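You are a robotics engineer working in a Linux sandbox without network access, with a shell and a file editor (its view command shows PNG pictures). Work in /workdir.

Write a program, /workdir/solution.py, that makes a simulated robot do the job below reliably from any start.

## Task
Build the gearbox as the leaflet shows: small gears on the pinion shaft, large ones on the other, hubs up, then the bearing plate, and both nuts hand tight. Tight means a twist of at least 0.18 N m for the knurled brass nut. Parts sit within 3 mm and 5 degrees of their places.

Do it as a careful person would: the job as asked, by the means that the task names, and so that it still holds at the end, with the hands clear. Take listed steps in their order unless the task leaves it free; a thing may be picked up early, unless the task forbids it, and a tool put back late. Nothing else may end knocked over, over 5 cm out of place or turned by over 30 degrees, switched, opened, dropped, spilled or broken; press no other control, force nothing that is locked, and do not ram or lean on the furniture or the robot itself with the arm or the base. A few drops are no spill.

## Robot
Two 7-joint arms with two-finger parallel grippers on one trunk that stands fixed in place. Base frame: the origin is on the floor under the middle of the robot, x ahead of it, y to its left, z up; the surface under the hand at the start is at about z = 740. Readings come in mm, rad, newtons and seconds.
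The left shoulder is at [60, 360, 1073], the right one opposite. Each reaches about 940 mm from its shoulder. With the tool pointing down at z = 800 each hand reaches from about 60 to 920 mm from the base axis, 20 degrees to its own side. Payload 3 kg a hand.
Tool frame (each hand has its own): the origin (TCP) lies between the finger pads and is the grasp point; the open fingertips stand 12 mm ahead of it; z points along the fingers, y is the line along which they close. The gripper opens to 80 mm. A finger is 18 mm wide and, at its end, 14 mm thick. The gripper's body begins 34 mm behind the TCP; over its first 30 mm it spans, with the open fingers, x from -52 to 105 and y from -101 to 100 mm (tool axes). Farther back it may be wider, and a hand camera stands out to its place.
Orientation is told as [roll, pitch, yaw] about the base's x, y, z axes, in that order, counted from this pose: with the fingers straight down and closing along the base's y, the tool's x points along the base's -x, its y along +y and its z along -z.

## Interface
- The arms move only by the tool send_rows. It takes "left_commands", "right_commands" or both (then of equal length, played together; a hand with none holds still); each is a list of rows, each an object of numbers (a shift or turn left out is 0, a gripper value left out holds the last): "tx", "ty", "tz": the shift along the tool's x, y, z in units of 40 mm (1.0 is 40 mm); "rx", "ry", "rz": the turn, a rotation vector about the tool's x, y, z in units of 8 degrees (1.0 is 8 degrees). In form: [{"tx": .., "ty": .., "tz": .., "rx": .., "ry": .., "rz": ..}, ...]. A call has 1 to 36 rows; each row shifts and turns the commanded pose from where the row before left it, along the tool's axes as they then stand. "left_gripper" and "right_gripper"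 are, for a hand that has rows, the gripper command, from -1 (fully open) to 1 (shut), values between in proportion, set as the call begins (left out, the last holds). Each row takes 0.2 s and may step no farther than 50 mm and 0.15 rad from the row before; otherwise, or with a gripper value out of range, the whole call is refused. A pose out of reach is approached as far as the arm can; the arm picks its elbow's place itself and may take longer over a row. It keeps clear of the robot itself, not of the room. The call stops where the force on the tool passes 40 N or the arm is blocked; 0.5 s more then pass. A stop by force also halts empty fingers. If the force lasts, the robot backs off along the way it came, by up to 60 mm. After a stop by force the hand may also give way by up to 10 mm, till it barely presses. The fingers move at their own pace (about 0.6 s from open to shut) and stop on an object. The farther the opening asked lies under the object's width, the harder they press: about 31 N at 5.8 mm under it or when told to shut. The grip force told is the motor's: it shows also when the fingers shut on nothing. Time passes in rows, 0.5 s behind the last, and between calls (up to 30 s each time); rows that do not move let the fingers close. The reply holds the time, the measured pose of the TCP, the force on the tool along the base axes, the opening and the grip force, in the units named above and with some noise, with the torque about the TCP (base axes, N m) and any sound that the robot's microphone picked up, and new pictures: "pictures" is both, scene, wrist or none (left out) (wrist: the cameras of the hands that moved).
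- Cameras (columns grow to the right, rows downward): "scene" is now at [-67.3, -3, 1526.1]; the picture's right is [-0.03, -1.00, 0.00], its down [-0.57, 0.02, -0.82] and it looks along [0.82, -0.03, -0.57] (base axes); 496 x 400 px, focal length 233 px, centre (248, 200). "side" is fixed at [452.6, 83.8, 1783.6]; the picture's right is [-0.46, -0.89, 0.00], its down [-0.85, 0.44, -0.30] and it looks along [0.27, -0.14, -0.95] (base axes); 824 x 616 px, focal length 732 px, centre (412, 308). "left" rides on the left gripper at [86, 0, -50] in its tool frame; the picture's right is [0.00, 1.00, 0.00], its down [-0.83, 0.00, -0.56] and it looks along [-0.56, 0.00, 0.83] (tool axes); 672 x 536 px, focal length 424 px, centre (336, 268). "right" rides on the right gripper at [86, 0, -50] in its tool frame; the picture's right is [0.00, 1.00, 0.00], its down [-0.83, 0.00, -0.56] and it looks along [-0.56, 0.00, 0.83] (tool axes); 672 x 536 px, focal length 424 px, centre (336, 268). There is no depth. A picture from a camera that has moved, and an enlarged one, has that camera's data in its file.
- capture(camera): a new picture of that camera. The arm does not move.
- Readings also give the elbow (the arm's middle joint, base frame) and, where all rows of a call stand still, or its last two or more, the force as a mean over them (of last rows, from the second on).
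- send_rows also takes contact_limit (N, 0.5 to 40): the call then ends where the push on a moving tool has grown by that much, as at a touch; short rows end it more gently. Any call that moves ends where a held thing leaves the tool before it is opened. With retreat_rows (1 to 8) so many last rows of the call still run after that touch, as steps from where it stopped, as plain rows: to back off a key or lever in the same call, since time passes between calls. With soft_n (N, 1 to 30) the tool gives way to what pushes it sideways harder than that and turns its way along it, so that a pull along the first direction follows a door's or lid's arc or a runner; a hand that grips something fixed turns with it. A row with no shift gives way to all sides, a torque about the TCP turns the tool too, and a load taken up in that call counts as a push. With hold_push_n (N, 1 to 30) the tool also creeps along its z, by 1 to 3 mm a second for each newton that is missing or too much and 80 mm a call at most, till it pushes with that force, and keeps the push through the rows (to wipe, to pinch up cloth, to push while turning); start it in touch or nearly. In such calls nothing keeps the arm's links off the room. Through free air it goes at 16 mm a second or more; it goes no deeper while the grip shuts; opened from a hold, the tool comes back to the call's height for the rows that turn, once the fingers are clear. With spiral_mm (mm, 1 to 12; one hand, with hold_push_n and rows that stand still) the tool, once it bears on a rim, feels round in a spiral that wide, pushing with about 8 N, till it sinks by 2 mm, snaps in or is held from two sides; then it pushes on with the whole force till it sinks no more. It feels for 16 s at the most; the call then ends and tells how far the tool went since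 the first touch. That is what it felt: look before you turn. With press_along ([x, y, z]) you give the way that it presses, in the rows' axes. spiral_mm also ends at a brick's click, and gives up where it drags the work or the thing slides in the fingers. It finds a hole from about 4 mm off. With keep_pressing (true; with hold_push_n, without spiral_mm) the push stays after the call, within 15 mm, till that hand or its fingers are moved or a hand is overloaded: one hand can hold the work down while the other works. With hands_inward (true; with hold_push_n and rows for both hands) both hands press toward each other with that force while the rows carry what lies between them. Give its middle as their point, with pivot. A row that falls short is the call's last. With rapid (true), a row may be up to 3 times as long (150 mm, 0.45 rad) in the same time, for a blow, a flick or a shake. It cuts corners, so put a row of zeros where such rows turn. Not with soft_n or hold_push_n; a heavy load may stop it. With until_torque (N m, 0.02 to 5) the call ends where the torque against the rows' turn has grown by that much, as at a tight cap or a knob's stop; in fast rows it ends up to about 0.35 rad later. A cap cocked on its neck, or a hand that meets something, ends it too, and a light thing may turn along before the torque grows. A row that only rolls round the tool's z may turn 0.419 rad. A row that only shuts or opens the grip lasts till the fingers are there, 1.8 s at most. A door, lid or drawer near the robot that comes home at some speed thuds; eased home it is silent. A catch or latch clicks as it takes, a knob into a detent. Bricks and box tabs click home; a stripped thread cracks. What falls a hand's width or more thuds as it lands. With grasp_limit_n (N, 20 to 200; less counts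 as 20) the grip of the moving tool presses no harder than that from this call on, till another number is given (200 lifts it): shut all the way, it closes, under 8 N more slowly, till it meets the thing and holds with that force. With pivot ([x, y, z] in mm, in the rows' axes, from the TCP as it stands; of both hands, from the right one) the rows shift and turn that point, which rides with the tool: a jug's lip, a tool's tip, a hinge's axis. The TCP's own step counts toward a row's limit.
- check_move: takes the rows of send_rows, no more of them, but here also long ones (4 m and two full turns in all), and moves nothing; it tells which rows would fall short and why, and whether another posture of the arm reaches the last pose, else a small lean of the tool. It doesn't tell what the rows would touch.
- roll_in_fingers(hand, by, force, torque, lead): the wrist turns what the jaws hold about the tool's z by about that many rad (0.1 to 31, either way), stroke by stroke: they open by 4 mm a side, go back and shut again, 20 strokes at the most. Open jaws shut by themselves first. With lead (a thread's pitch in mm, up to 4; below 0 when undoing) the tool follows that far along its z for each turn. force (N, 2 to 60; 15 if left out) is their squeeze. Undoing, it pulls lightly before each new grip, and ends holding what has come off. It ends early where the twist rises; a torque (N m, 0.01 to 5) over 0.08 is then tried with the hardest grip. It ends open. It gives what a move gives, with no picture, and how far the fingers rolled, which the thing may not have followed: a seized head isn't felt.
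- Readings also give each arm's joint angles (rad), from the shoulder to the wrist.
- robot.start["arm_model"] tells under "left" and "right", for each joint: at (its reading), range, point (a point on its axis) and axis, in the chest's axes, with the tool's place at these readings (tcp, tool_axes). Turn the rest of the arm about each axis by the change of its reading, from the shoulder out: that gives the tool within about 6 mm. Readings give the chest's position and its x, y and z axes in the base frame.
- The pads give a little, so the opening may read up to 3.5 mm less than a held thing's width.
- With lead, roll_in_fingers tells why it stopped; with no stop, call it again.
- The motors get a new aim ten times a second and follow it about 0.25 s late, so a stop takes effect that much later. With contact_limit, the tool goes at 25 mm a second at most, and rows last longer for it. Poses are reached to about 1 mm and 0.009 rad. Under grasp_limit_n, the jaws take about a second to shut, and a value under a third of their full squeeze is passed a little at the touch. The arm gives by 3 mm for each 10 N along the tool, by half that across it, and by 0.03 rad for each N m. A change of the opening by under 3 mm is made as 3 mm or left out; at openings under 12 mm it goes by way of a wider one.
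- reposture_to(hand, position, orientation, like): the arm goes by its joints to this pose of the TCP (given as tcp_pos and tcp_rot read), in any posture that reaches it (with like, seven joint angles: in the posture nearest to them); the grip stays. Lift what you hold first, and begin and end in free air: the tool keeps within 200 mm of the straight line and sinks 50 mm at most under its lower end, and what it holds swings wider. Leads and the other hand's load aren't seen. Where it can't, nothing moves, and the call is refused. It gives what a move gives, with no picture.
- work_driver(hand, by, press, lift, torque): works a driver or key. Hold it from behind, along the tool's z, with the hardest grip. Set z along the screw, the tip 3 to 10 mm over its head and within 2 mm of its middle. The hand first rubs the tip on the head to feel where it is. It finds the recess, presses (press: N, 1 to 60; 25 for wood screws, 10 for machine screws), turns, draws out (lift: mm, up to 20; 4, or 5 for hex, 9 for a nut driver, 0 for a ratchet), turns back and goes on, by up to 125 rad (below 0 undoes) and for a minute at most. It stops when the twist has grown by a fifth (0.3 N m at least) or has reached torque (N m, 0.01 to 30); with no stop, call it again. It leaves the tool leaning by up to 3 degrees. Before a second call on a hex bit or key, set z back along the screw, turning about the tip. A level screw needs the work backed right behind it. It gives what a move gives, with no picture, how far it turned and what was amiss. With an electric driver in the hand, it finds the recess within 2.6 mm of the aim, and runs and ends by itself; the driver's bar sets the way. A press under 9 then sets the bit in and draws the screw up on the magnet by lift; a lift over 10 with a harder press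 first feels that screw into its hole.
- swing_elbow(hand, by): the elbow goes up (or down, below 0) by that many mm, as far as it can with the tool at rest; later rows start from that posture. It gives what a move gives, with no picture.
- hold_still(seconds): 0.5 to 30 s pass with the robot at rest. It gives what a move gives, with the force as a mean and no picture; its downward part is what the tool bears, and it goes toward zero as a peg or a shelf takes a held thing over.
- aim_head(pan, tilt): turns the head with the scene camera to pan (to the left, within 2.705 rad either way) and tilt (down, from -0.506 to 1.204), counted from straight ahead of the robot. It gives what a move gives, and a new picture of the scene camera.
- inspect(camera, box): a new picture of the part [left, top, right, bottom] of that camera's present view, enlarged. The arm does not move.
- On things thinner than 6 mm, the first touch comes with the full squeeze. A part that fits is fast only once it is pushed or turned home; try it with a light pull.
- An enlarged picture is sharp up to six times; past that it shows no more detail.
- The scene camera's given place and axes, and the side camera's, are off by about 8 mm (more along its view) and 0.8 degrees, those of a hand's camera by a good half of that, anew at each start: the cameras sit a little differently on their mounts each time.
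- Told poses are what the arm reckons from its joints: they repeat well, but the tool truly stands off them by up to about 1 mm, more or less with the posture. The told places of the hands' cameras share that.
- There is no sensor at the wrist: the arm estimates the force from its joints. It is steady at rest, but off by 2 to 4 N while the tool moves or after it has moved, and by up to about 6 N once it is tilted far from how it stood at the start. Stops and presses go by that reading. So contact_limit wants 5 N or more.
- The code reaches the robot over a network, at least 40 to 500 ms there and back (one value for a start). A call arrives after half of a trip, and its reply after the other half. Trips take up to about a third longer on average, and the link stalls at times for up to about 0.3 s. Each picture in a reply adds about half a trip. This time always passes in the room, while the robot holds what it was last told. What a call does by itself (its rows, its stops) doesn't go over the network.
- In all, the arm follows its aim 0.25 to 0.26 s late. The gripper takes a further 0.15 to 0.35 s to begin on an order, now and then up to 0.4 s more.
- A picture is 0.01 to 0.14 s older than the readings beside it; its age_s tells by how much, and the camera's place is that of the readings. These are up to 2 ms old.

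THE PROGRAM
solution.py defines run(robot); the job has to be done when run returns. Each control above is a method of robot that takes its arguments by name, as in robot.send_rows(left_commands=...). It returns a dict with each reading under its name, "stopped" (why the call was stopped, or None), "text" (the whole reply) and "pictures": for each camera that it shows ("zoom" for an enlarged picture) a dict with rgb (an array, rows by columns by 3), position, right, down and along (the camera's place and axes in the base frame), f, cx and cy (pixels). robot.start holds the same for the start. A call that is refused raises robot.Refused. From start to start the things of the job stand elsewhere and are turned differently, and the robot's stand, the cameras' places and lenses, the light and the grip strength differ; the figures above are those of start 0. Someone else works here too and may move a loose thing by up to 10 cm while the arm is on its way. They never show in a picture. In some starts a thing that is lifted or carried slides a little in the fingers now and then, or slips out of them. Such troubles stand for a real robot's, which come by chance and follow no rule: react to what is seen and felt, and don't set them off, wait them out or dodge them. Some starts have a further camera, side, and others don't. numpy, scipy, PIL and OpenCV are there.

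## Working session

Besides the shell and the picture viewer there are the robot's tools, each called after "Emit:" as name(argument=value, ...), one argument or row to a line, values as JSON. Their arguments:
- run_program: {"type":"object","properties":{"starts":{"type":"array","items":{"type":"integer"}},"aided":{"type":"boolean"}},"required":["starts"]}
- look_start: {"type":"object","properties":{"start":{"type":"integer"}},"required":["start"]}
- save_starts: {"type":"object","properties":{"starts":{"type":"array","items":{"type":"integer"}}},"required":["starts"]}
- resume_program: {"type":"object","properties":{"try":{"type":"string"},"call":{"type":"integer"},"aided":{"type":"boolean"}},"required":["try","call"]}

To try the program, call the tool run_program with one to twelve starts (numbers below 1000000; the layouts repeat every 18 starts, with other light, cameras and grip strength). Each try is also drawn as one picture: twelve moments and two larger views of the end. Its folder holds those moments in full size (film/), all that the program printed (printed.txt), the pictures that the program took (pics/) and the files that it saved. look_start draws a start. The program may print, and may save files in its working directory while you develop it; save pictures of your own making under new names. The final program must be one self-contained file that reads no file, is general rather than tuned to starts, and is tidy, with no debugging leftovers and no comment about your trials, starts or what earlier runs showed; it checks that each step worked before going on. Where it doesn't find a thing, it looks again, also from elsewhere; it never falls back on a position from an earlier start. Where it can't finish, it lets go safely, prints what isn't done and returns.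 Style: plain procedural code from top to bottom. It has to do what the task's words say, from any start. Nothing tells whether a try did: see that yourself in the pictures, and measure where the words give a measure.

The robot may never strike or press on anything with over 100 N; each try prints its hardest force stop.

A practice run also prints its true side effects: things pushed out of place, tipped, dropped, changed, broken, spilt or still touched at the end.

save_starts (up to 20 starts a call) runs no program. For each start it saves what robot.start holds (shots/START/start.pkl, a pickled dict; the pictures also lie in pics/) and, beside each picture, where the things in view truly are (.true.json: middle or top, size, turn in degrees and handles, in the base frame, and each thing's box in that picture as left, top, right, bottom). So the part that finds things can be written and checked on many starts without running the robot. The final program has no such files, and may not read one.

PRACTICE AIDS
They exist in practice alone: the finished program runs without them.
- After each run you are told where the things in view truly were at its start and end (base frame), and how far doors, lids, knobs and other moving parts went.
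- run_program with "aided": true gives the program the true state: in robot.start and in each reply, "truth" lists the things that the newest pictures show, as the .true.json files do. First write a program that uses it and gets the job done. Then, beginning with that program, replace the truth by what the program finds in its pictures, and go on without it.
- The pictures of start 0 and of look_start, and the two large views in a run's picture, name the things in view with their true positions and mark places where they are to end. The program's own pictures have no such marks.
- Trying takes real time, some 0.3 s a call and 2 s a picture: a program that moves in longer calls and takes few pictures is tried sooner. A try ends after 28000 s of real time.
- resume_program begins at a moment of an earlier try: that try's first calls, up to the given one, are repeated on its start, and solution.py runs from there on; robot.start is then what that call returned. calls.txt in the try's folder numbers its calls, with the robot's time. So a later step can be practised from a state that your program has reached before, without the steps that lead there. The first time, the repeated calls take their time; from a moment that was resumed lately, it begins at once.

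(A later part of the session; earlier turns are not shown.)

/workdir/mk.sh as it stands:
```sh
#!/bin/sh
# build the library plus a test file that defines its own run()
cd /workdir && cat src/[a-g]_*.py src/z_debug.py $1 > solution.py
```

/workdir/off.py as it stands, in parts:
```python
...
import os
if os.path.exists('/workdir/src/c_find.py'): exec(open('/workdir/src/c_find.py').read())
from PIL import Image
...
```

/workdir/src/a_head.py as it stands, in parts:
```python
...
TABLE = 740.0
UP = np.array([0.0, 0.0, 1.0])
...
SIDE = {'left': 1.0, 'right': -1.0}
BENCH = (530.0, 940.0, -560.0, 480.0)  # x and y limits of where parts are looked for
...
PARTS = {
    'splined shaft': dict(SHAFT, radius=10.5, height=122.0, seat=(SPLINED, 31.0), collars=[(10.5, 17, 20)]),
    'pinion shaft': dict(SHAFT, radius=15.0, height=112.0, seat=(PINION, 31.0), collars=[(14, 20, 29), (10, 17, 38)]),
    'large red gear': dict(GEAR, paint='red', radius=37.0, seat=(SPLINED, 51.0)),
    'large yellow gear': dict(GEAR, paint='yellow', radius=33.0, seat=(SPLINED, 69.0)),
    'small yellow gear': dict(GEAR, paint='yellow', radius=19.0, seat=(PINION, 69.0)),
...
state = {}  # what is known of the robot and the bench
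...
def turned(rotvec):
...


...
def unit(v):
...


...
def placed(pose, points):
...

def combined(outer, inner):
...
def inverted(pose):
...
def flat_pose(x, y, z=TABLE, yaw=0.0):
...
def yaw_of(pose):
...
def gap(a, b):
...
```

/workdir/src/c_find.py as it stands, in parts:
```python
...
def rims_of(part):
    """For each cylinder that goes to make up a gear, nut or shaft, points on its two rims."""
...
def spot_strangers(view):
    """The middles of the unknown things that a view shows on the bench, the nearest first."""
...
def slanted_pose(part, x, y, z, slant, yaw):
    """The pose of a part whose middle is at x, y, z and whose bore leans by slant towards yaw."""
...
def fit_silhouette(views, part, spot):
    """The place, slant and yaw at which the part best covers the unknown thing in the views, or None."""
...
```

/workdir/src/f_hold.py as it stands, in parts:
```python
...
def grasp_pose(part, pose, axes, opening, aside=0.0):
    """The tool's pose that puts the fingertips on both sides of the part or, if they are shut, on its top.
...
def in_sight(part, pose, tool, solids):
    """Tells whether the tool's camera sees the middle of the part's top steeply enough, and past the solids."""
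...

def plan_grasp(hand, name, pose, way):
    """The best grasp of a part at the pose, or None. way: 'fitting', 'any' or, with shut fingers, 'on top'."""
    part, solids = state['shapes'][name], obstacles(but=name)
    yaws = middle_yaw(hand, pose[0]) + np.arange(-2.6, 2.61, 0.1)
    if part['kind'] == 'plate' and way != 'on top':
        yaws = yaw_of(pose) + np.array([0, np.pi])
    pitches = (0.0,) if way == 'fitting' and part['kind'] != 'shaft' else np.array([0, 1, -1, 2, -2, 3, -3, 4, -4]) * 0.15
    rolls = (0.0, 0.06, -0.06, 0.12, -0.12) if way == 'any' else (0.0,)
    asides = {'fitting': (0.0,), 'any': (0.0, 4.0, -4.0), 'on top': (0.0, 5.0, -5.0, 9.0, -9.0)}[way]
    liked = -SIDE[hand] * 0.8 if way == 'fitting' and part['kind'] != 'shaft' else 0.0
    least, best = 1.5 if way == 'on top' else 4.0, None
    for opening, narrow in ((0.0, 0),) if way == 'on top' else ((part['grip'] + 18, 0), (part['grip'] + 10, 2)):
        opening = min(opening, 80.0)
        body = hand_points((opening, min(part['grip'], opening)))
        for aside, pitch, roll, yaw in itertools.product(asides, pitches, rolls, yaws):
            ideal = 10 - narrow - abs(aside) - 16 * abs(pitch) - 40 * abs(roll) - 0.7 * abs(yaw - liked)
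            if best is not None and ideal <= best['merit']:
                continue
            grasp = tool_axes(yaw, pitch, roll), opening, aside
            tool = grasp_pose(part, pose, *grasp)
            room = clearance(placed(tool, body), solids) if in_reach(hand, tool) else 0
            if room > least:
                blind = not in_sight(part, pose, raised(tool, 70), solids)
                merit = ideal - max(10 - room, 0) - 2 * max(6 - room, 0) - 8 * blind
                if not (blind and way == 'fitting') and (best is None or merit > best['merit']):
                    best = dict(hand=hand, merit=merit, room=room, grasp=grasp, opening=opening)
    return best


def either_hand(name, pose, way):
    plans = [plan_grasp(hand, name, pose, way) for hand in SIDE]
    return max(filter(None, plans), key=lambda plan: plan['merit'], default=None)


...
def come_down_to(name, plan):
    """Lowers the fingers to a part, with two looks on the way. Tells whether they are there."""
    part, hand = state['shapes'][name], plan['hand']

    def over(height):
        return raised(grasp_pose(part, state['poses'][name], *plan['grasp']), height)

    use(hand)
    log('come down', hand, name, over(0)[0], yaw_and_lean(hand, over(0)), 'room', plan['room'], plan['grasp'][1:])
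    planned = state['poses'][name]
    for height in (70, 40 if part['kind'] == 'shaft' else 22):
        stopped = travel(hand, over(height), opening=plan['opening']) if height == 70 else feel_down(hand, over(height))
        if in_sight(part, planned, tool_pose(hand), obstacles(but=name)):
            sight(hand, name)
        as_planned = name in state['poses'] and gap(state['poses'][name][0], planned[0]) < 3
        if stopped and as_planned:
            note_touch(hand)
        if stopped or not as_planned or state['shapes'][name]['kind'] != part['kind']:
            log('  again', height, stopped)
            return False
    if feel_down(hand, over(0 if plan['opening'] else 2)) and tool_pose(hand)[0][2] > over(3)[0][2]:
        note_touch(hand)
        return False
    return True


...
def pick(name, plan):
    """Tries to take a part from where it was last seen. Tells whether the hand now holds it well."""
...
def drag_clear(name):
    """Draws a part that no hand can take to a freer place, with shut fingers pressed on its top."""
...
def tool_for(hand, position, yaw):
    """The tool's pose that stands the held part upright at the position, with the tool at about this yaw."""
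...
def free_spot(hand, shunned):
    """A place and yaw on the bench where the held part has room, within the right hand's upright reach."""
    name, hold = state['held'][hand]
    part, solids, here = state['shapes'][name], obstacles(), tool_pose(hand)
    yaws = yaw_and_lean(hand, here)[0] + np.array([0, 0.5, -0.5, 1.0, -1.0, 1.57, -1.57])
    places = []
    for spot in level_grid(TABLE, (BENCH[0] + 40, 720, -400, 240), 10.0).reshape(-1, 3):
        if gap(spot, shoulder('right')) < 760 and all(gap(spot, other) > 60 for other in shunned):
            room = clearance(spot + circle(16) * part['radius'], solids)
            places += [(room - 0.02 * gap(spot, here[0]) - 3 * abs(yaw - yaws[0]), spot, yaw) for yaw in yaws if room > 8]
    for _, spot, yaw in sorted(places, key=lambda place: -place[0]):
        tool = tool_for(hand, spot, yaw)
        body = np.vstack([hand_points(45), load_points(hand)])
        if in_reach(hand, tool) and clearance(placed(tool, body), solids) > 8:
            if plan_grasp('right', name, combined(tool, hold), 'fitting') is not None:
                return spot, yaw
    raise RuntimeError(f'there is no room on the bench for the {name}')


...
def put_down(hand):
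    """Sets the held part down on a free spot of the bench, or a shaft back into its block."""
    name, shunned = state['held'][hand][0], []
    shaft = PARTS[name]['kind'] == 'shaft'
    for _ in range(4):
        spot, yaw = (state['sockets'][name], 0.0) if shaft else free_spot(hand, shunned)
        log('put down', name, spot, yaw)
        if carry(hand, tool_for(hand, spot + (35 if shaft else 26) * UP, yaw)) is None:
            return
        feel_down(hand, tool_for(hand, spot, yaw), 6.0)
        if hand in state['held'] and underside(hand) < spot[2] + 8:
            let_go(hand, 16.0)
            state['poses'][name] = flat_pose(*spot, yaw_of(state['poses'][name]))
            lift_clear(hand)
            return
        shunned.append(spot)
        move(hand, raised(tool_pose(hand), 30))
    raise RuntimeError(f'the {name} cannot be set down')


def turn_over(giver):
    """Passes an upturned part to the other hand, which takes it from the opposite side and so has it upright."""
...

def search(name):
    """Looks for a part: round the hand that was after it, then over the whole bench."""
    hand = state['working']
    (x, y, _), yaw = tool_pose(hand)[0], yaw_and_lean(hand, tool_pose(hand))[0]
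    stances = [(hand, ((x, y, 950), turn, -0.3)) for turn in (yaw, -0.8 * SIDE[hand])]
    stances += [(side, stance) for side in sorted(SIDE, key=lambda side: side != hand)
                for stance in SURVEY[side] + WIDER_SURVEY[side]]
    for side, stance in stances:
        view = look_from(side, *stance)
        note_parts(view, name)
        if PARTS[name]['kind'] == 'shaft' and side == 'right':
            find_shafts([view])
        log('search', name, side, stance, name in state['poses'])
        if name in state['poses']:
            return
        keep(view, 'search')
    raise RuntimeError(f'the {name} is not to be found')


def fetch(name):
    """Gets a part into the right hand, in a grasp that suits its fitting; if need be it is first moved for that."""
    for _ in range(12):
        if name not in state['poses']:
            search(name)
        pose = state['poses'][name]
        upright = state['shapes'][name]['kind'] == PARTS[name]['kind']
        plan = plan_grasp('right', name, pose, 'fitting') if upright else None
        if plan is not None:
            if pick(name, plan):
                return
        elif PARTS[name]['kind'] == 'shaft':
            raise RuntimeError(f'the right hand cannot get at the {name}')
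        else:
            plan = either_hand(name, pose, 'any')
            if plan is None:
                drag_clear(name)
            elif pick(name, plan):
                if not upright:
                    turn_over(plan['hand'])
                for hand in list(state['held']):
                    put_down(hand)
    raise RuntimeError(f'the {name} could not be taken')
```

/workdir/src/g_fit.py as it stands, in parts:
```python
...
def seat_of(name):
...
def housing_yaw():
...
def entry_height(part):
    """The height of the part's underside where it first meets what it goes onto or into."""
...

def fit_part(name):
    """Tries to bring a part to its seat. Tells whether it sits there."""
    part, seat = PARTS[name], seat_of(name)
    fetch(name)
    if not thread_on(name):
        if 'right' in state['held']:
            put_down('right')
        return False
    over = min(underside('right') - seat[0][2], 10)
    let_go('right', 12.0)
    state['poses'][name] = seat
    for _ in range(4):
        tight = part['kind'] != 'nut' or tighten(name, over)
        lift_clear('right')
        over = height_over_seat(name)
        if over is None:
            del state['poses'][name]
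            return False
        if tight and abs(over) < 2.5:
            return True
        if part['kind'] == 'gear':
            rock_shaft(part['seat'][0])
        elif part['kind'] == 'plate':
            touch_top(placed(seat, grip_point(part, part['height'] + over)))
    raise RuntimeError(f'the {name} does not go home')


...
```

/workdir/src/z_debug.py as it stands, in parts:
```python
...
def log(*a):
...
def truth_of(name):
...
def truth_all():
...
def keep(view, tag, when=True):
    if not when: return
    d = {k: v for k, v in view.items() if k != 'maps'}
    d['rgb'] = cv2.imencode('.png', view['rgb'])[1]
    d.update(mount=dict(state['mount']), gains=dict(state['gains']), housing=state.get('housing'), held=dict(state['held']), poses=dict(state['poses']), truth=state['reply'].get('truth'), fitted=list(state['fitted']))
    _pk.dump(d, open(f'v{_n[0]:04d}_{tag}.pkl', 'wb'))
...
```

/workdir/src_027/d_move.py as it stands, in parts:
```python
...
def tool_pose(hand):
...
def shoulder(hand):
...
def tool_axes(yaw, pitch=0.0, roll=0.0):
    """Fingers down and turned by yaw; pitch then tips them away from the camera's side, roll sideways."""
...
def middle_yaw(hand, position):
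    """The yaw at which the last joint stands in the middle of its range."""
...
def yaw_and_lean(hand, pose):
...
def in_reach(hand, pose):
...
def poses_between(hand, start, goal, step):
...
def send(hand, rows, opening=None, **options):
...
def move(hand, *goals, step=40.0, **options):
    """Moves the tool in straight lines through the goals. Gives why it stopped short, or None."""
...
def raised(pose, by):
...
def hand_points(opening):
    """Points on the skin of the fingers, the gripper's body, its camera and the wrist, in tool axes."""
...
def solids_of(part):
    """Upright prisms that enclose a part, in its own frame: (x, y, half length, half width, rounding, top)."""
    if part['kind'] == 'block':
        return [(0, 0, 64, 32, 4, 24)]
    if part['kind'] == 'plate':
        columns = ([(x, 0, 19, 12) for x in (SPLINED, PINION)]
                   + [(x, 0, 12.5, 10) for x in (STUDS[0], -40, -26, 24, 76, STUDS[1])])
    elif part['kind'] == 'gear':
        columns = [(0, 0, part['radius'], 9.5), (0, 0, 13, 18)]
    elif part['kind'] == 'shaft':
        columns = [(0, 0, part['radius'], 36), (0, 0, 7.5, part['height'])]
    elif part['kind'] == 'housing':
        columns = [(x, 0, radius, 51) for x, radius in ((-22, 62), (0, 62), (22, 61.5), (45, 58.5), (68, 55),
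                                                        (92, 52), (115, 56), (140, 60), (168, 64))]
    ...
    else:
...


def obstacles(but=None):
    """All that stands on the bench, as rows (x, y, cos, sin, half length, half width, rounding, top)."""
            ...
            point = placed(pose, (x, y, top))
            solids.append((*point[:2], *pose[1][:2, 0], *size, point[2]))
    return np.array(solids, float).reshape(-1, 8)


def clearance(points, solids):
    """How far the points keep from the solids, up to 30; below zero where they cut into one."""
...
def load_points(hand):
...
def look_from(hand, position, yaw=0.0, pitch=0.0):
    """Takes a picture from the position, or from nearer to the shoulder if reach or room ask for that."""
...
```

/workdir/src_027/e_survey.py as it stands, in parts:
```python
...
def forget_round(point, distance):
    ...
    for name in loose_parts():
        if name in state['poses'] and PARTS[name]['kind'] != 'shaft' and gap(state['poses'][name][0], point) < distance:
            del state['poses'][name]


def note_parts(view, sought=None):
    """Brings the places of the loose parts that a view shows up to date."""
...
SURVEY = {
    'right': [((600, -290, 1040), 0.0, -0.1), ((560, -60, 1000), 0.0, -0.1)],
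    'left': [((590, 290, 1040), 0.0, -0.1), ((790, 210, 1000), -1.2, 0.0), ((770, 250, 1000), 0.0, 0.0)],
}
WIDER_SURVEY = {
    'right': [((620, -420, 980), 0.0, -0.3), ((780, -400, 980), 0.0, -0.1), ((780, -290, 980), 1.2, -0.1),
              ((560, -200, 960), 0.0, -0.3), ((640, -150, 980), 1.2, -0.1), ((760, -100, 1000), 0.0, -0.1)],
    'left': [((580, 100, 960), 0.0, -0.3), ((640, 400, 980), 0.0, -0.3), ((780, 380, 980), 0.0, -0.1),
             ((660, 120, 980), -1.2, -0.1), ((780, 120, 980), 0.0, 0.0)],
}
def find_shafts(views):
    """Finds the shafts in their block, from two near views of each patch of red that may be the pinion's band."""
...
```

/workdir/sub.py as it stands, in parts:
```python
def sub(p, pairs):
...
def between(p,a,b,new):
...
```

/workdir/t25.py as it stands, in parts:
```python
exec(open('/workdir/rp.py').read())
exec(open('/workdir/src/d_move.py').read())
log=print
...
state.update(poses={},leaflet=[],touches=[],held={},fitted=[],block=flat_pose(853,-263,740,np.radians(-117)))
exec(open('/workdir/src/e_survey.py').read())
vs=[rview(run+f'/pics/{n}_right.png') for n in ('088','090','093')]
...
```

```bash
cd /workdir && cp -r src src_052 && python - <<'E'
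exec(open('sub.py').read())
s=open('src/c_find.py').read()
open('src/c_find.py','w').write(s.rstrip('\n')+'''


def fallen(part, x, y, z, slant, yaw):
    """The shape and pose of a part that lies on its side or aslant.

    The pose is that of a frame under the place to grip, with y across the part; inner is the part's pose in it.
    """
    pose, shaft = slanted_pose(part, x, y, z, slant, yaw), part['kind'] == 'shaft'
    middle = placed(pose, dict(shaft=75.0, gear=4.5, nut=9.0)[part['kind']] * UP)
    lean = 0.0 if shaft else np.clip((slant + np.pi / 2) % np.pi - np.pi / 2, -0.5, 0.5)
    axes = turned(UP * yaw) @ turned((0, lean, 0))
    depth = max(((middle - placed(pose, rims_of(part))) @ axes[:, 2]).max(), 8.0)
    frame = middle - depth * axes[:, 2], axes
    return dict(part, kind='lying shaft' if shaft else 'aslant', inner=combined(inverted(frame), pose),
                grip=part['grip'] if shaft else 2 * part['radius'] - 1, height=depth + 7.5,
                tips=depth - np.clip(middle[2] - TABLE - 2, 0, 8)), frame
''')
sub('src/d_move.py',[
("""    elif part['kind'] == 'housing':
        columns = [(x, 0, radius, 51)""","""    elif part['kind'] == 'lying shaft':
        columns = [(x, 0, part['radius'] if x < -30 else 8, part['height']) for x in range(-67, 40, 13)]
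    elif part['kind'] == 'housing':
        columns = [(x, 0, radius, 51)"""),
("solids.append((*point[:2], *pose[1][:2, 0], *size, point[2]))","solids.append((*point[:2], *unit(pose[1][:2, 0]), *size, point[2]))"),
])
sub('src/e_survey.py',[
("if name in state['poses'] and PARTS[name]['kind'] != 'shaft' and gap(state['poses'][name][0], point) < distance:",
 "standing = state['shapes'][name]['kind'] == 'shaft'\n        if name in state['poses'] and not standing and gap(state['poses'][name][0], point) < distance:"),
])
between('src/f_hold.py','def plan_grasp','def either_hand','''def grasps_to_try(hand, part, pose, way):
    """The asides, pitches, rolls and yaws that a way of grasping allows."""
    yaws = middle_yaw(hand, pose[0]) + np.arange(-2.6, 2.61, 0.1)
    pitches = np.array([0, 1, -1, 2, -2, 3, -3, 4, -4]) * 0.15
    if way == 'on top':
        return (0, 5, -5, 9, -9), pitches, (0,), yaws
    if part['kind'] in ('plate', 'lying shaft', 'aslant'):
        yaws = yaw_of(pose) + np.array([0, np.pi])
    if way == 'any':
        return (0, 25, -25) if part['kind'] == 'lying shaft' else (0, 4, -4), pitches, (0, 0.06, -0.06, 0.12, -0.12), yaws
    if part['kind'] == 'lying shaft':  # near its top, with the fingers pointing towards its foot
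        return (25,), (-0.45, -0.6), (0,), yaws[:1]
    return (0,), pitches if part['kind'] == 'shaft' else (0,), (0,), yaws


def plan_grasp(hand, name, pose, way):
    """The best grasp of a part at the pose, or None. way: 'fitting', 'any' or, with shut fingers, 'on top'."""
    part, solids = state['shapes'][name], obstacles(but=name)
    liked = -SIDE[hand] * 0.8 if way == 'fitting' and part['kind'] != 'shaft' else 0.0
    least, best = 1.5 if way == 'on top' else 4.0, None
    for opening, narrow in ((0.0, 0),) if way == 'on top' else ((part['grip'] + 18, 0), (part['grip'] + 10, 2)):
        opening = min(opening, 80.0)
        body = hand_points((opening, min(part['grip'], opening)))
        for aside, pitch, roll, yaw in itertools.product(*grasps_to_try(hand, part, pose, way)):
            ideal = 10 - narrow - min(abs(aside), 9) - 16 * abs(pitch) - 40 * abs(roll) - 0.7 * abs(yaw - liked)
            if best is not None and ideal <= best['merit']:
                continue
            grasp = tool_axes(yaw, pitch, roll), opening, aside
            tool = grasp_pose(part, pose, *grasp)
            steep = tool[1][:, 2] @ pose[1][:, 2] < -0.8  # or else the part could not be set down level
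            room = clearance(placed(tool, body), solids) if steep and in_reach(hand, tool) else 0
            if room > least:
                blind = 'inner' not in part and not in_sight(part, pose, raised(tool, 70), solids)
                merit = ideal - max(10 - room, 0) - 2 * max(6 - room, 0) - 8 * blind
                if not (blind and way == 'fitting') and (best is None or merit > best['merit']):
                    best = dict(hand=hand, merit=merit, room=room, grasp=grasp, opening=opening)
    return best


''')
sub('src/f_hold.py',[
("        if in_sight(part, planned, tool_pose(hand), obstacles(but=name)):","        if 'inner' not in part and in_sight(part, planned, tool_pose(hand), obstacles(but=name)):"),
("""        if in_reach(hand, tool) and clearance(placed(tool, body), solids) > 8:
""","""        on_bench = placed(tool, load_points(hand))[:, 0].min() > BENCH[0]
        if on_bench and in_reach(hand, tool) and clearance(placed(tool, body), solids) > 8:
"""),
("    shaft = PARTS[name]['kind'] == 'shaft'\n    for _ in range(4):","    shaft = state['shapes'][name]['kind'] == 'shaft'\n    for _ in range(4):"),
])
between('src/f_hold.py','def search(name)',None,'''def examine(name, spot):
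    """Looks from three sides at an unknown thing, to tell whether it is the part and how it lies."""
    hand, views = min(SIDE, key=lambda side: gap(spot, shoulder(side))), []
    for turn in (-1.3, 0.0, 1.3):
        views.append(look_from(hand, spot + 150 * UP, middle_yaw(hand, spot) + turn))
        keep(views[-1], 'examine')
        note_parts(views[-1], name)
        if name in state['poses']:
            return
    lie = None if PARTS[name]['kind'] == 'plate' else fit_silhouette(views, PARTS[name], spot)
    log('examine', name, spot, lie, truth_of(name))
    if lie is not None:
        state['shapes'][name], state['poses'][name] = fallen(PARTS[name], *lie)


def search(name):
    """Looks for a part: round the hand that was after it, then over the whole bench."""
    hand, examined = state['working'], []
    state['shapes'][name] = PARTS[name]
    (x, y, _), yaw = tool_pose(hand)[0], yaw_and_lean(hand, tool_pose(hand))[0]
    stances = [(hand, ((x, y, 950), turn, -0.3)) for turn in (yaw, -0.8 * SIDE[hand])]
    stances += [(side, stance) for side in sorted(SIDE, key=lambda side: side != hand)
                for stance in SURVEY[side] + WIDER_SURVEY[side]]
    for side, stance in stances:
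        view = look_from(side, *stance)
        note_parts(view, name)
        if PARTS[name]['kind'] == 'shaft' and side == 'right':
            find_shafts([view])
        log('search', name, side, stance, name in state['poses'], spot_strangers(view))
        for spot in spot_strangers(view):
            if name not in state['poses'] and all(gap(spot, other) > 25 for other in examined):
                examine(name, spot)
                examined.append(spot)
        if name in state['poses']:
            return
        keep(view, 'search')
    raise RuntimeError(f'the {name} is not to be found')


def fetch(name):
    """Gets a part into the right hand, in a grasp that suits its fitting; if need be it is first moved for that."""
    for _ in range(12):
        if name not in state['poses']:
            search(name)
        pose, kind = state['poses'][name], state['shapes'][name]['kind']
        plan = plan_grasp('right', name, pose, 'fitting') if kind in (PARTS[name]['kind'], 'lying shaft') else None
        if plan is not None:
            if pick(name, plan):
                return
        elif kind == 'shaft':
            raise RuntimeError(f'the right hand cannot get at the {name}')
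        else:
            plan = either_hand(name, pose, 'any')
            if plan is None:
                drag_clear(name)
            elif pick(name, plan):
                if kind.startswith('upturned'):
                    turn_over(plan['hand'])
                for hand in list(state['held']):
                    put_down(hand)
        if kind in ('lying shaft', 'aslant'):  # it may have rolled or tipped
            state['poses'].pop(name, None)
    raise RuntimeError(f'the {name} could not be taken')
''')
sub('src/g_fit.py',[
("""    fetch(name)
    if not thread_on(name):
        if 'right' in state['held']:
            put_down('right')
        return False
""","""    fetch(name)
    taken = state['shapes'][name]
    inner = taken.get('inner', flat_pose(0, 0, 0))
    reframe(part, inner)
    if not thread_on(name):
        if 'right' in state['held']:
            reframe(taken, inverted(inner))
            put_down('right')
        return False
"""),
("def fit_part(name):",'''def reframe(shape, frame):
    """Reckons with the part in the right hand as this shape, whose origin lies at frame in the former one."""
    name, hold = state['held']['right']
    state['held']['right'], state['shapes'][name] = (name, combined(hold, frame)), shape


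def fit_part(name):'''),
])
E
grep -n "splined\|pinion" shots/6/pics/*side.true.json | head -c 300
cat > x6.py <<'E'

# test: the shafts are dropped on their way
_thread_on = thread_on
_rng = np.random.default_rng()
_dropped = set()
def _drop(name):
    part = PARTS[name]; seat = seat_of(name)
    goal = tool_for('right', np.array([seat[0][0], seat[0][1], entry_height(part) + 15]), housing_yaw() - (np.pi / 2 if part['kind'] == 'shaft' else 0))
    up = raised(tool_pose('right'), max(goal[0][2] + 3 - tool_pose('right')[0][2], 25))
    goal = raised(goal, up[0][2] - goal[0][2])
    path = poses_between('right', up, goal, 20.0)
    k = int(_rng.integers(0, max(len(path) - _KEEP, 1)))
    move('right', up, *path[:k], step=21.0)
    if 'right' not in state['held']: return
    del state['held']['right']
    here = tool_pose('right')[0]
    move('right', *(path[k:k + 2] or [goal]), step=21.0, opening=part['grip'] + 5)
    send('right', [{}] * 8)
    key = name.replace(' gear', '').replace('first ', '').replace('second ', '')
    log('DROP', name, here, 'k', k - len(path), [t for t in truth_all() or [] if key[:14] in t[0] or 'nut' in name and 'brass' in t[0]])
def thread_on(name):
    if name not in _dropped and _WANT(name):
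        _dropped.add(name); _drop(name); return False
    return _thread_on(name)
_fit_part = fit_part
def fit_part(name):
    if _STOP(name): raise RuntimeError('the test is over')
    return _fit_part(name)
_KEEP = 6
_WANT = lambda name: 'shaft' in name
_STOP = lambda name: 'shaft' not in name
E
sh mk.sh x6.py
```

```text
1:{"time_s": 0.0, "things": [{"name": "pinion shaft", "centre": [848.0, -262.0, 804.0], "size": [29.0, 30.0, 112.0], "yaw": -88.0, "tilt": 0, "foot_top_z": [748.0, 860.0], "box": [483, 139, 504, 176]}, {"name": "splined shaft", "centre": [851.0, -332.0, 809.0], "size": [21.0, 21.0, 122.0], "yaw": -8
```

Emit:
run_program(
  starts=[4,5],
  aided=true,
)

```text
start 4: the program ran to its end; ended at 249 s after 139 calls; force stops 0; side effects: none; picture: runs/053_start4/film.png
truly, at the start (base frame, mm): pinion shaft middle [869.0, -232.0, 804.0], turned -117.0 degrees; splined shaft middle [837.0, -294.0, 809.0], turned -117.0 degrees; large red marked gear middle [604.0, -246.0, 749.0], turned -57.0 degrees; large yellow marked gear middle [716.0, 205.0, 749.0], turned -122.0 degrees; small yellow marked gear middle [723.0, -315.0, 749.0], turned 101.0 degrees; large green marked gear middle [732.0, -218.0, 749.0], turned -138.0 degrees; small green marked gear middle [574.0, 162.0, 749.0], turned 131.0 degrees; large blue marked gear middle [788.0, -403.0, 749.0], turned 175.0 degrees; small blue marked gear middle [574.0, 254.0, 749.0], turned 152.0 degrees; bearing plate middle [630.0, -28.0, 746.0], turned -104.0 degrees; knurled brass nut middle [680.0, 125.0, 747.0], turned 6.0 degrees; knurled brass nut middle [792.0, 191.0, 747.0], turned -1.0 degrees; shaft block middle [853.0, -263.0, 752.0], turned -117.0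 degrees
truly, at the end (base frame, mm): pinion shaft middle [869.0, -232.0, 804.0], turned -118.0 degrees; splined shaft middle [733.0, -227.0, 765.0], turned -59.0 degrees; large red marked gear middle [604.0, -246.0, 749.0], turned -57.0 degrees; large yellow marked gear middle [716.0, 205.0, 749.0], turned -122.0 degrees; small yellow marked gear middle [723.0, -315.0, 749.0], turned 101.0 degrees; large green marked gear middle [732.0, -218.0, 749.0], turned -138.0 degrees; small green marked gear middle [574.0, 162.0, 749.0], turned 131.0 degrees; large blue marked gear middle [788.0, -403.0, 749.0], turned 175.0 degrees; small blue marked gear middle [574.0, 254.0, 749.0], turned 152.0 degrees; bearing plate middle [630.0, -28.0, 746.0], turned -104.0 degrees; knurled brass nut middle [680.0, 125.0, 747.0], turned 6.0 degrees; knurled brass nut middle [792.0, 191.0, 747.0], turned -1.0 degrees
Stopped, as the splined shaft is not to be found. Not fitted: splined shaft, pinion shaft, large red gear, large yellow gear, small yellow gear, large green gear, small green gear, large blue gear, small blue gear, bearing plate, first nut, second nut

start 5: the program ran to its end; ended at 638 s after 352 calls; force stops 0; side effects: none; picture: runs/053_start5/film.png
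truly, at the start (base frame, mm): pinion shaft middle [866.0, -289.0, 804.0], turned -95.0 degrees; splined shaft middle [860.0, -359.0, 809.0], turned -95.0 degrees; large red marked gear middle [617.0, -220.0, 749.0], turned -68.0 degrees; large yellow marked gear middle [709.0, 176.0, 749.0], turned -86.0 degrees; small yellow marked gear middle [658.0, -422.0, 749.0], turned 111.0 degrees; large green marked gear middle [728.0, -232.0, 749.0], turned -144.0 degrees; small green marked gear middle [621.0, 168.0, 749.0], turned 122.0 degrees; large blue marked gear middle [739.0, -384.0, 749.0], turned 164.0 degrees; small blue marked gear middle [572.0, 252.0, 749.0], turned 155.0 degrees; bearing plate middle [588.0, -26.0, 746.0], turned -92.0 degrees; knurled brass nut middle [652.0, 51.0, 747.0], turned 15.0 degrees; knurled brass nut middle [731.0, 281.0, 747.0], turned 0.0 degrees
truly, at the end (base frame, mm): pinion shaft middle [866.0, -289.0, 804.0], turned -95.0 degrees; splined shaft middle [824.0, -261.0, 801.0], turned -95.0 degrees; large red marked gear middle [617.0, -220.0, 749.0], turned -68.0 degrees; large yellow marked gear middle [709.0, 176.0, 749.0], turned -86.0 degrees; small yellow marked gear middle [658.0, -422.0, 749.0], turned 111.0 degrees; large green marked gear middle [728.0, -232.0, 749.0], turned -144.0 degrees; small green marked gear middle [621.0, 168.0, 749.0], turned 122.0 degrees; large blue marked gear middle [739.0, -384.0, 749.0], turned 164.0 degrees; small blue marked gear middle [572.0, 252.0, 749.0], turned 155.0 degrees; bearing plate middle [588.0, -26.0, 746.0], turned -92.0 degrees; knurled brass nut middle [652.0, 51.0, 747.0], turned 15.0 degrees; knurled brass nut middle [731.0, 281.0, 747.0], turned 0.0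 degrees
Stopped, as the splined shaft could not be taken. Not fitted: splined shaft, pinion shaft, large red gear, large yellow gear, small yellow gear, large green gear, small green gear, large blue gear, small blue gear, bearing plate, first nut, second nut
```

```bash
cd /workdir && for s in 4 5; do echo == $s; sed -n '/DROP/,$p' runs/053_start$s/log.txt | cut -c1-200 | head -24; done; ls runs/053_start4/*.pkl runs/053_start5/*.pkl | head -20
```

```text
== 4
82 #51 DROP splined shaft [829.4 -275.6 912.1] k -10 ((splined shaft (733.0 -227.0 765.0) 90))
91 #57 search splined shaft right ((815.3 -238.9 950) -0.019 -0.300) False ([776.3 -200.3 750.0] [694.8 -249.5 750.0])
101 #63   silhouette [732.9 -226.5 764.0 1.57 -2.59] 0.329 -0.608
101 #63 examine splined shaft [776.3 -200.3 750.0] None (((733.0 -227.0 765.0) -59.0 90))
117 #69   silhouette [733.8 -225.6 764.3 1.55 3.69] 0.318 -0.596
117 #69 examine splined shaft [694.8 -249.5 750.0] None (((733.0 -227.0 765.0) -59.0 90))
129 #75 search splined shaft right ((815.3 -238.9 950) 0.800 -0.300) False ([773.7 -197.8 750.0] [693.1 -246.2 750.0])
138 #81 search splined shaft right ((600 -290 1040) 0.000 -0.100) False ([697.8 -250.8 750.0] [781.2 -200.6 750.0])
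149 #87 search splined shaft right ((560 -60 1000) 0.000 -0.100) False ([710.1 -259.1 750.0] [781.2 -216.4 750.0])
154 #89 search splined shaft right ((620 -420 980) 0.000 -0.300) False ([695.8 -245.0 750.0] [774.5 -194.5 750.0])
164 #95 search splined shaft right ((780 -400 980) 0.000 -0.100) False ([691.5 -241.4 750.0] [775.6 -191.7 750.0])
174 #101 search splined shaft right ((780 -290 980) 1.20 -0.100) False ([773.5 -192.7 750.0] [691.1 -241.9 750.0])
177 #103 search splined shaft right ((560 -200 960) 0.000 -0.300) False ([706.1 -254.2 750.0] [784.1 -206.9 750.0])
181 #105 search splined shaft right ((640 -150 980) 1.20 -0.100) False ([699.4 -251.2 750.0] [779.4 -203.4 750.0])
192 #111 search splined shaft right ((760 -100 1000) 0.000 -0.100) False ([776.2 -209.5 750.0] [699.2 -256.0 750.0])
198 #114 search splined shaft left ((590 290 1040) 0.000 -0.100) False ()
202 #116 search splined shaft left ((790 210 1000) -1.20 0.000) False ()
206 #118 search splined shaft left ((770 250 1000) 0.000 0.000) False ()
210 #120 search splined shaft left ((580 100 960) 0.000 -0.300) False ()
213 #122 search splined shaft left ((640 400 980) 0.000 -0.300) False ()
216 #124 search splined shaft left ((780 380 980) 0.000 -0.100) False ()
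219 #126 search splined shaft left ((660 120 980) -1.20 -0.100) False ([722.9 -263.8 750.0])
235 #133   silhouette [733.9 -225.3 763.5 1.55 -2.60] 0.306 -0.569
235 #133 examine splined shaft [722.9 -263.8 750.0] None (((733.0 -227.0 765.0) -59.0 90))
== 5
91 #51 DROP splined shaft [835.0 -288.5 913.3] k -11 ((splined shaft (824.0 -261.0 801.0) 0))
102 #57 search splined shaft right ((821.4 -253.2 950) -0.006 -0.300) False ()
112 #63 search splined shaft right ((821.4 -253.2 950) 0.800 -0.300) True ([885.8 -230.8 750.0])
112 #63 come down right splined shaft [810.1 -257.1 853.0] (0.022 [0.000 -0.000 0.000]) room 23.0 (33.0 0)
118 #67   again 40 False
129 #74 search splined shaft right ((809.7 -258.2 950) 0.021 -0.300) True ()
129 #74 come down right splined shaft [809.8 -257.4 853.0] (0.021 [0.000 -0.000 0.000]) room 23.0 (33.0 0)
132 #76   again 70 None
144 #83 search splined shaft right ((810.3 -257.3 950) 0.019 -0.300) False ([907.3 -256.6 750.0])
154 #89   silhouette [849.2 -265.8 782.0 2.19 -0.077] 0.000 -0.020
154 #89 examine splined shaft [907.3 -256.6 750.0] None (((824.0 -261.0 801.0) -95.0 0))
165 #95 search splined shaft right ((810.3 -257.3 950) 0.800 -0.300) True ()
165 #95 come down right splined shaft [834.1 -242.3 853.0] (0.036 [0.000 -0.000 0.000]) room 15.63 (33.0 0)
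168 #97   again 70 None
178 #104 search splined shaft right ((835.3 -243.9 950) 0.037 -0.300) False ()
189 #110 search splined shaft right ((835.3 -243.9 950) 0.800 -0.300) False ()
199 #116 search splined shaft right ((600 -290 1040) 0.000 -0.100) True ([847.1 -333.8 750.0] [928.9 53.1 750.0])
199 #116 come down right splined shaft [810.2 -257.4 853.0] (0.021 [0.000 -0.000 0.000]) room 23.0 (33.0 0)
205 #120   again 40 False
215 #127 search splined shaft right ((809.0 -259.4 950) 0.019 -0.300) True ()
215 #127 come down right splined shaft [810.7 -257.0 853.0] (0.022 [0.000 -0.000 0.000]) room 23.0 (33.0 0)
222 #131   again 40 False
232 #138 search splined shaft right ((809.8 -258.8 950) 0.018 -0.300) False ([907.5 -256.4 750.0])
242 #144   silhouette [858.9 -278.1 788.8 0.896 2.93] 0.000 -0.053
runs/053_start4/v0059_examine.pkl
runs/053_start4/v0061_examine.pkl
runs/053_start4/v0063_examine.pkl
runs/053_start4/v0065_examine.pkl
runs/053_start4/v0067_examine.pkl
runs/053_start4/v0069_examine.pkl
runs/053_start4/v0069_search.pkl
runs/053_start4/v0075_search.pkl
runs/053_start4/v0081_search.pkl
runs/053_start4/v0087_search.pkl
runs/053_start4/v0089_search.pkl
runs/053_start4/v0095_search.pkl
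runs/053_start4/v0101_search.pkl
runs/053_start4/v0103_search.pkl
runs/053_start4/v0105_search.pkl
runs/053_start4/v0111_search.pkl
runs/053_start4/v0114_search.pkl
runs/053_start4/v0116_search.pkl
runs/053_start4/v0118_search.pkl
runs/053_start4/v0120_search.pkl
```

```bash
cd /workdir && cat > x7.py <<'E'

# test: the shafts are dropped on their way; pictures are gathered
_rng = np.random.default_rng()
def fit_part(name):
    part = PARTS[name]; seat = seat_of(name)
    if part['kind'] != 'shaft': raise RuntimeError('the test is over')
    fetch(name)
    rise = _rng.choice([0, _rng.uniform(0, 90), 60])
    goal = tool_for('right', np.array([seat[0][0], seat[0][1], entry_height(part) + 15]), 0.0)
    up = raised(tool_pose('right'), rise)
    path = poses_between('right', up, raised(goal, up[0][2] - goal[0][2]), 20.0)
    k = int(_rng.integers(0, max(len(path) - 6, 1))) if rise == 60 else 0
    move('right', up, *path[:k], step=21.0)
    if 'right' in state['held']: del state['held']['right']
    here = tool_pose('right')[0]
    move('right', *(path[k:k + 2] if rise == 60 else [raised(up, 30)]), step=21.0, opening=part['grip'] + 5)
    send('right', [{}] * 8)
    T = [t for t in truth_all() or [] if name[:14] in t[0]]
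    log('DROP', name, 'socket', state['sockets'][name], 'at', here, 'k', k, T)
    hand = 'right'
    (x, y, _), yaw = tool_pose(hand)[0], yaw_and_lean(hand, tool_pose(hand))[0]
    for turn in (yaw, 0.8):
        keep(look_from(hand, (x, y, 990), turn, -0.3), 'first_' + name[:3])
    T = truth_of(name) or [(t[1],) for t in T]
    if T:
        spot = np.array([*T[0][0][:2], TABLE + 10])
        for turn in (-1.3, 0.0, 1.3):
            keep(look_from(hand, spot + 180 * UP, middle_yaw(hand, spot) + turn), 'examine_' + name[:3])
    if name == 'splined shaft': state['fitted'].append(name)
    return True
E
sed -i "s/fitted=list(state\['fitted'\]))/fitted=list(state['fitted']), block=state.get('block'), leaflet=state['leaflet'], shapes=dict(state['shapes']), sockets=dict(state['sockets']))/" src/z_debug.py; sh mk.sh x7.py
```

```text
(no output)
```

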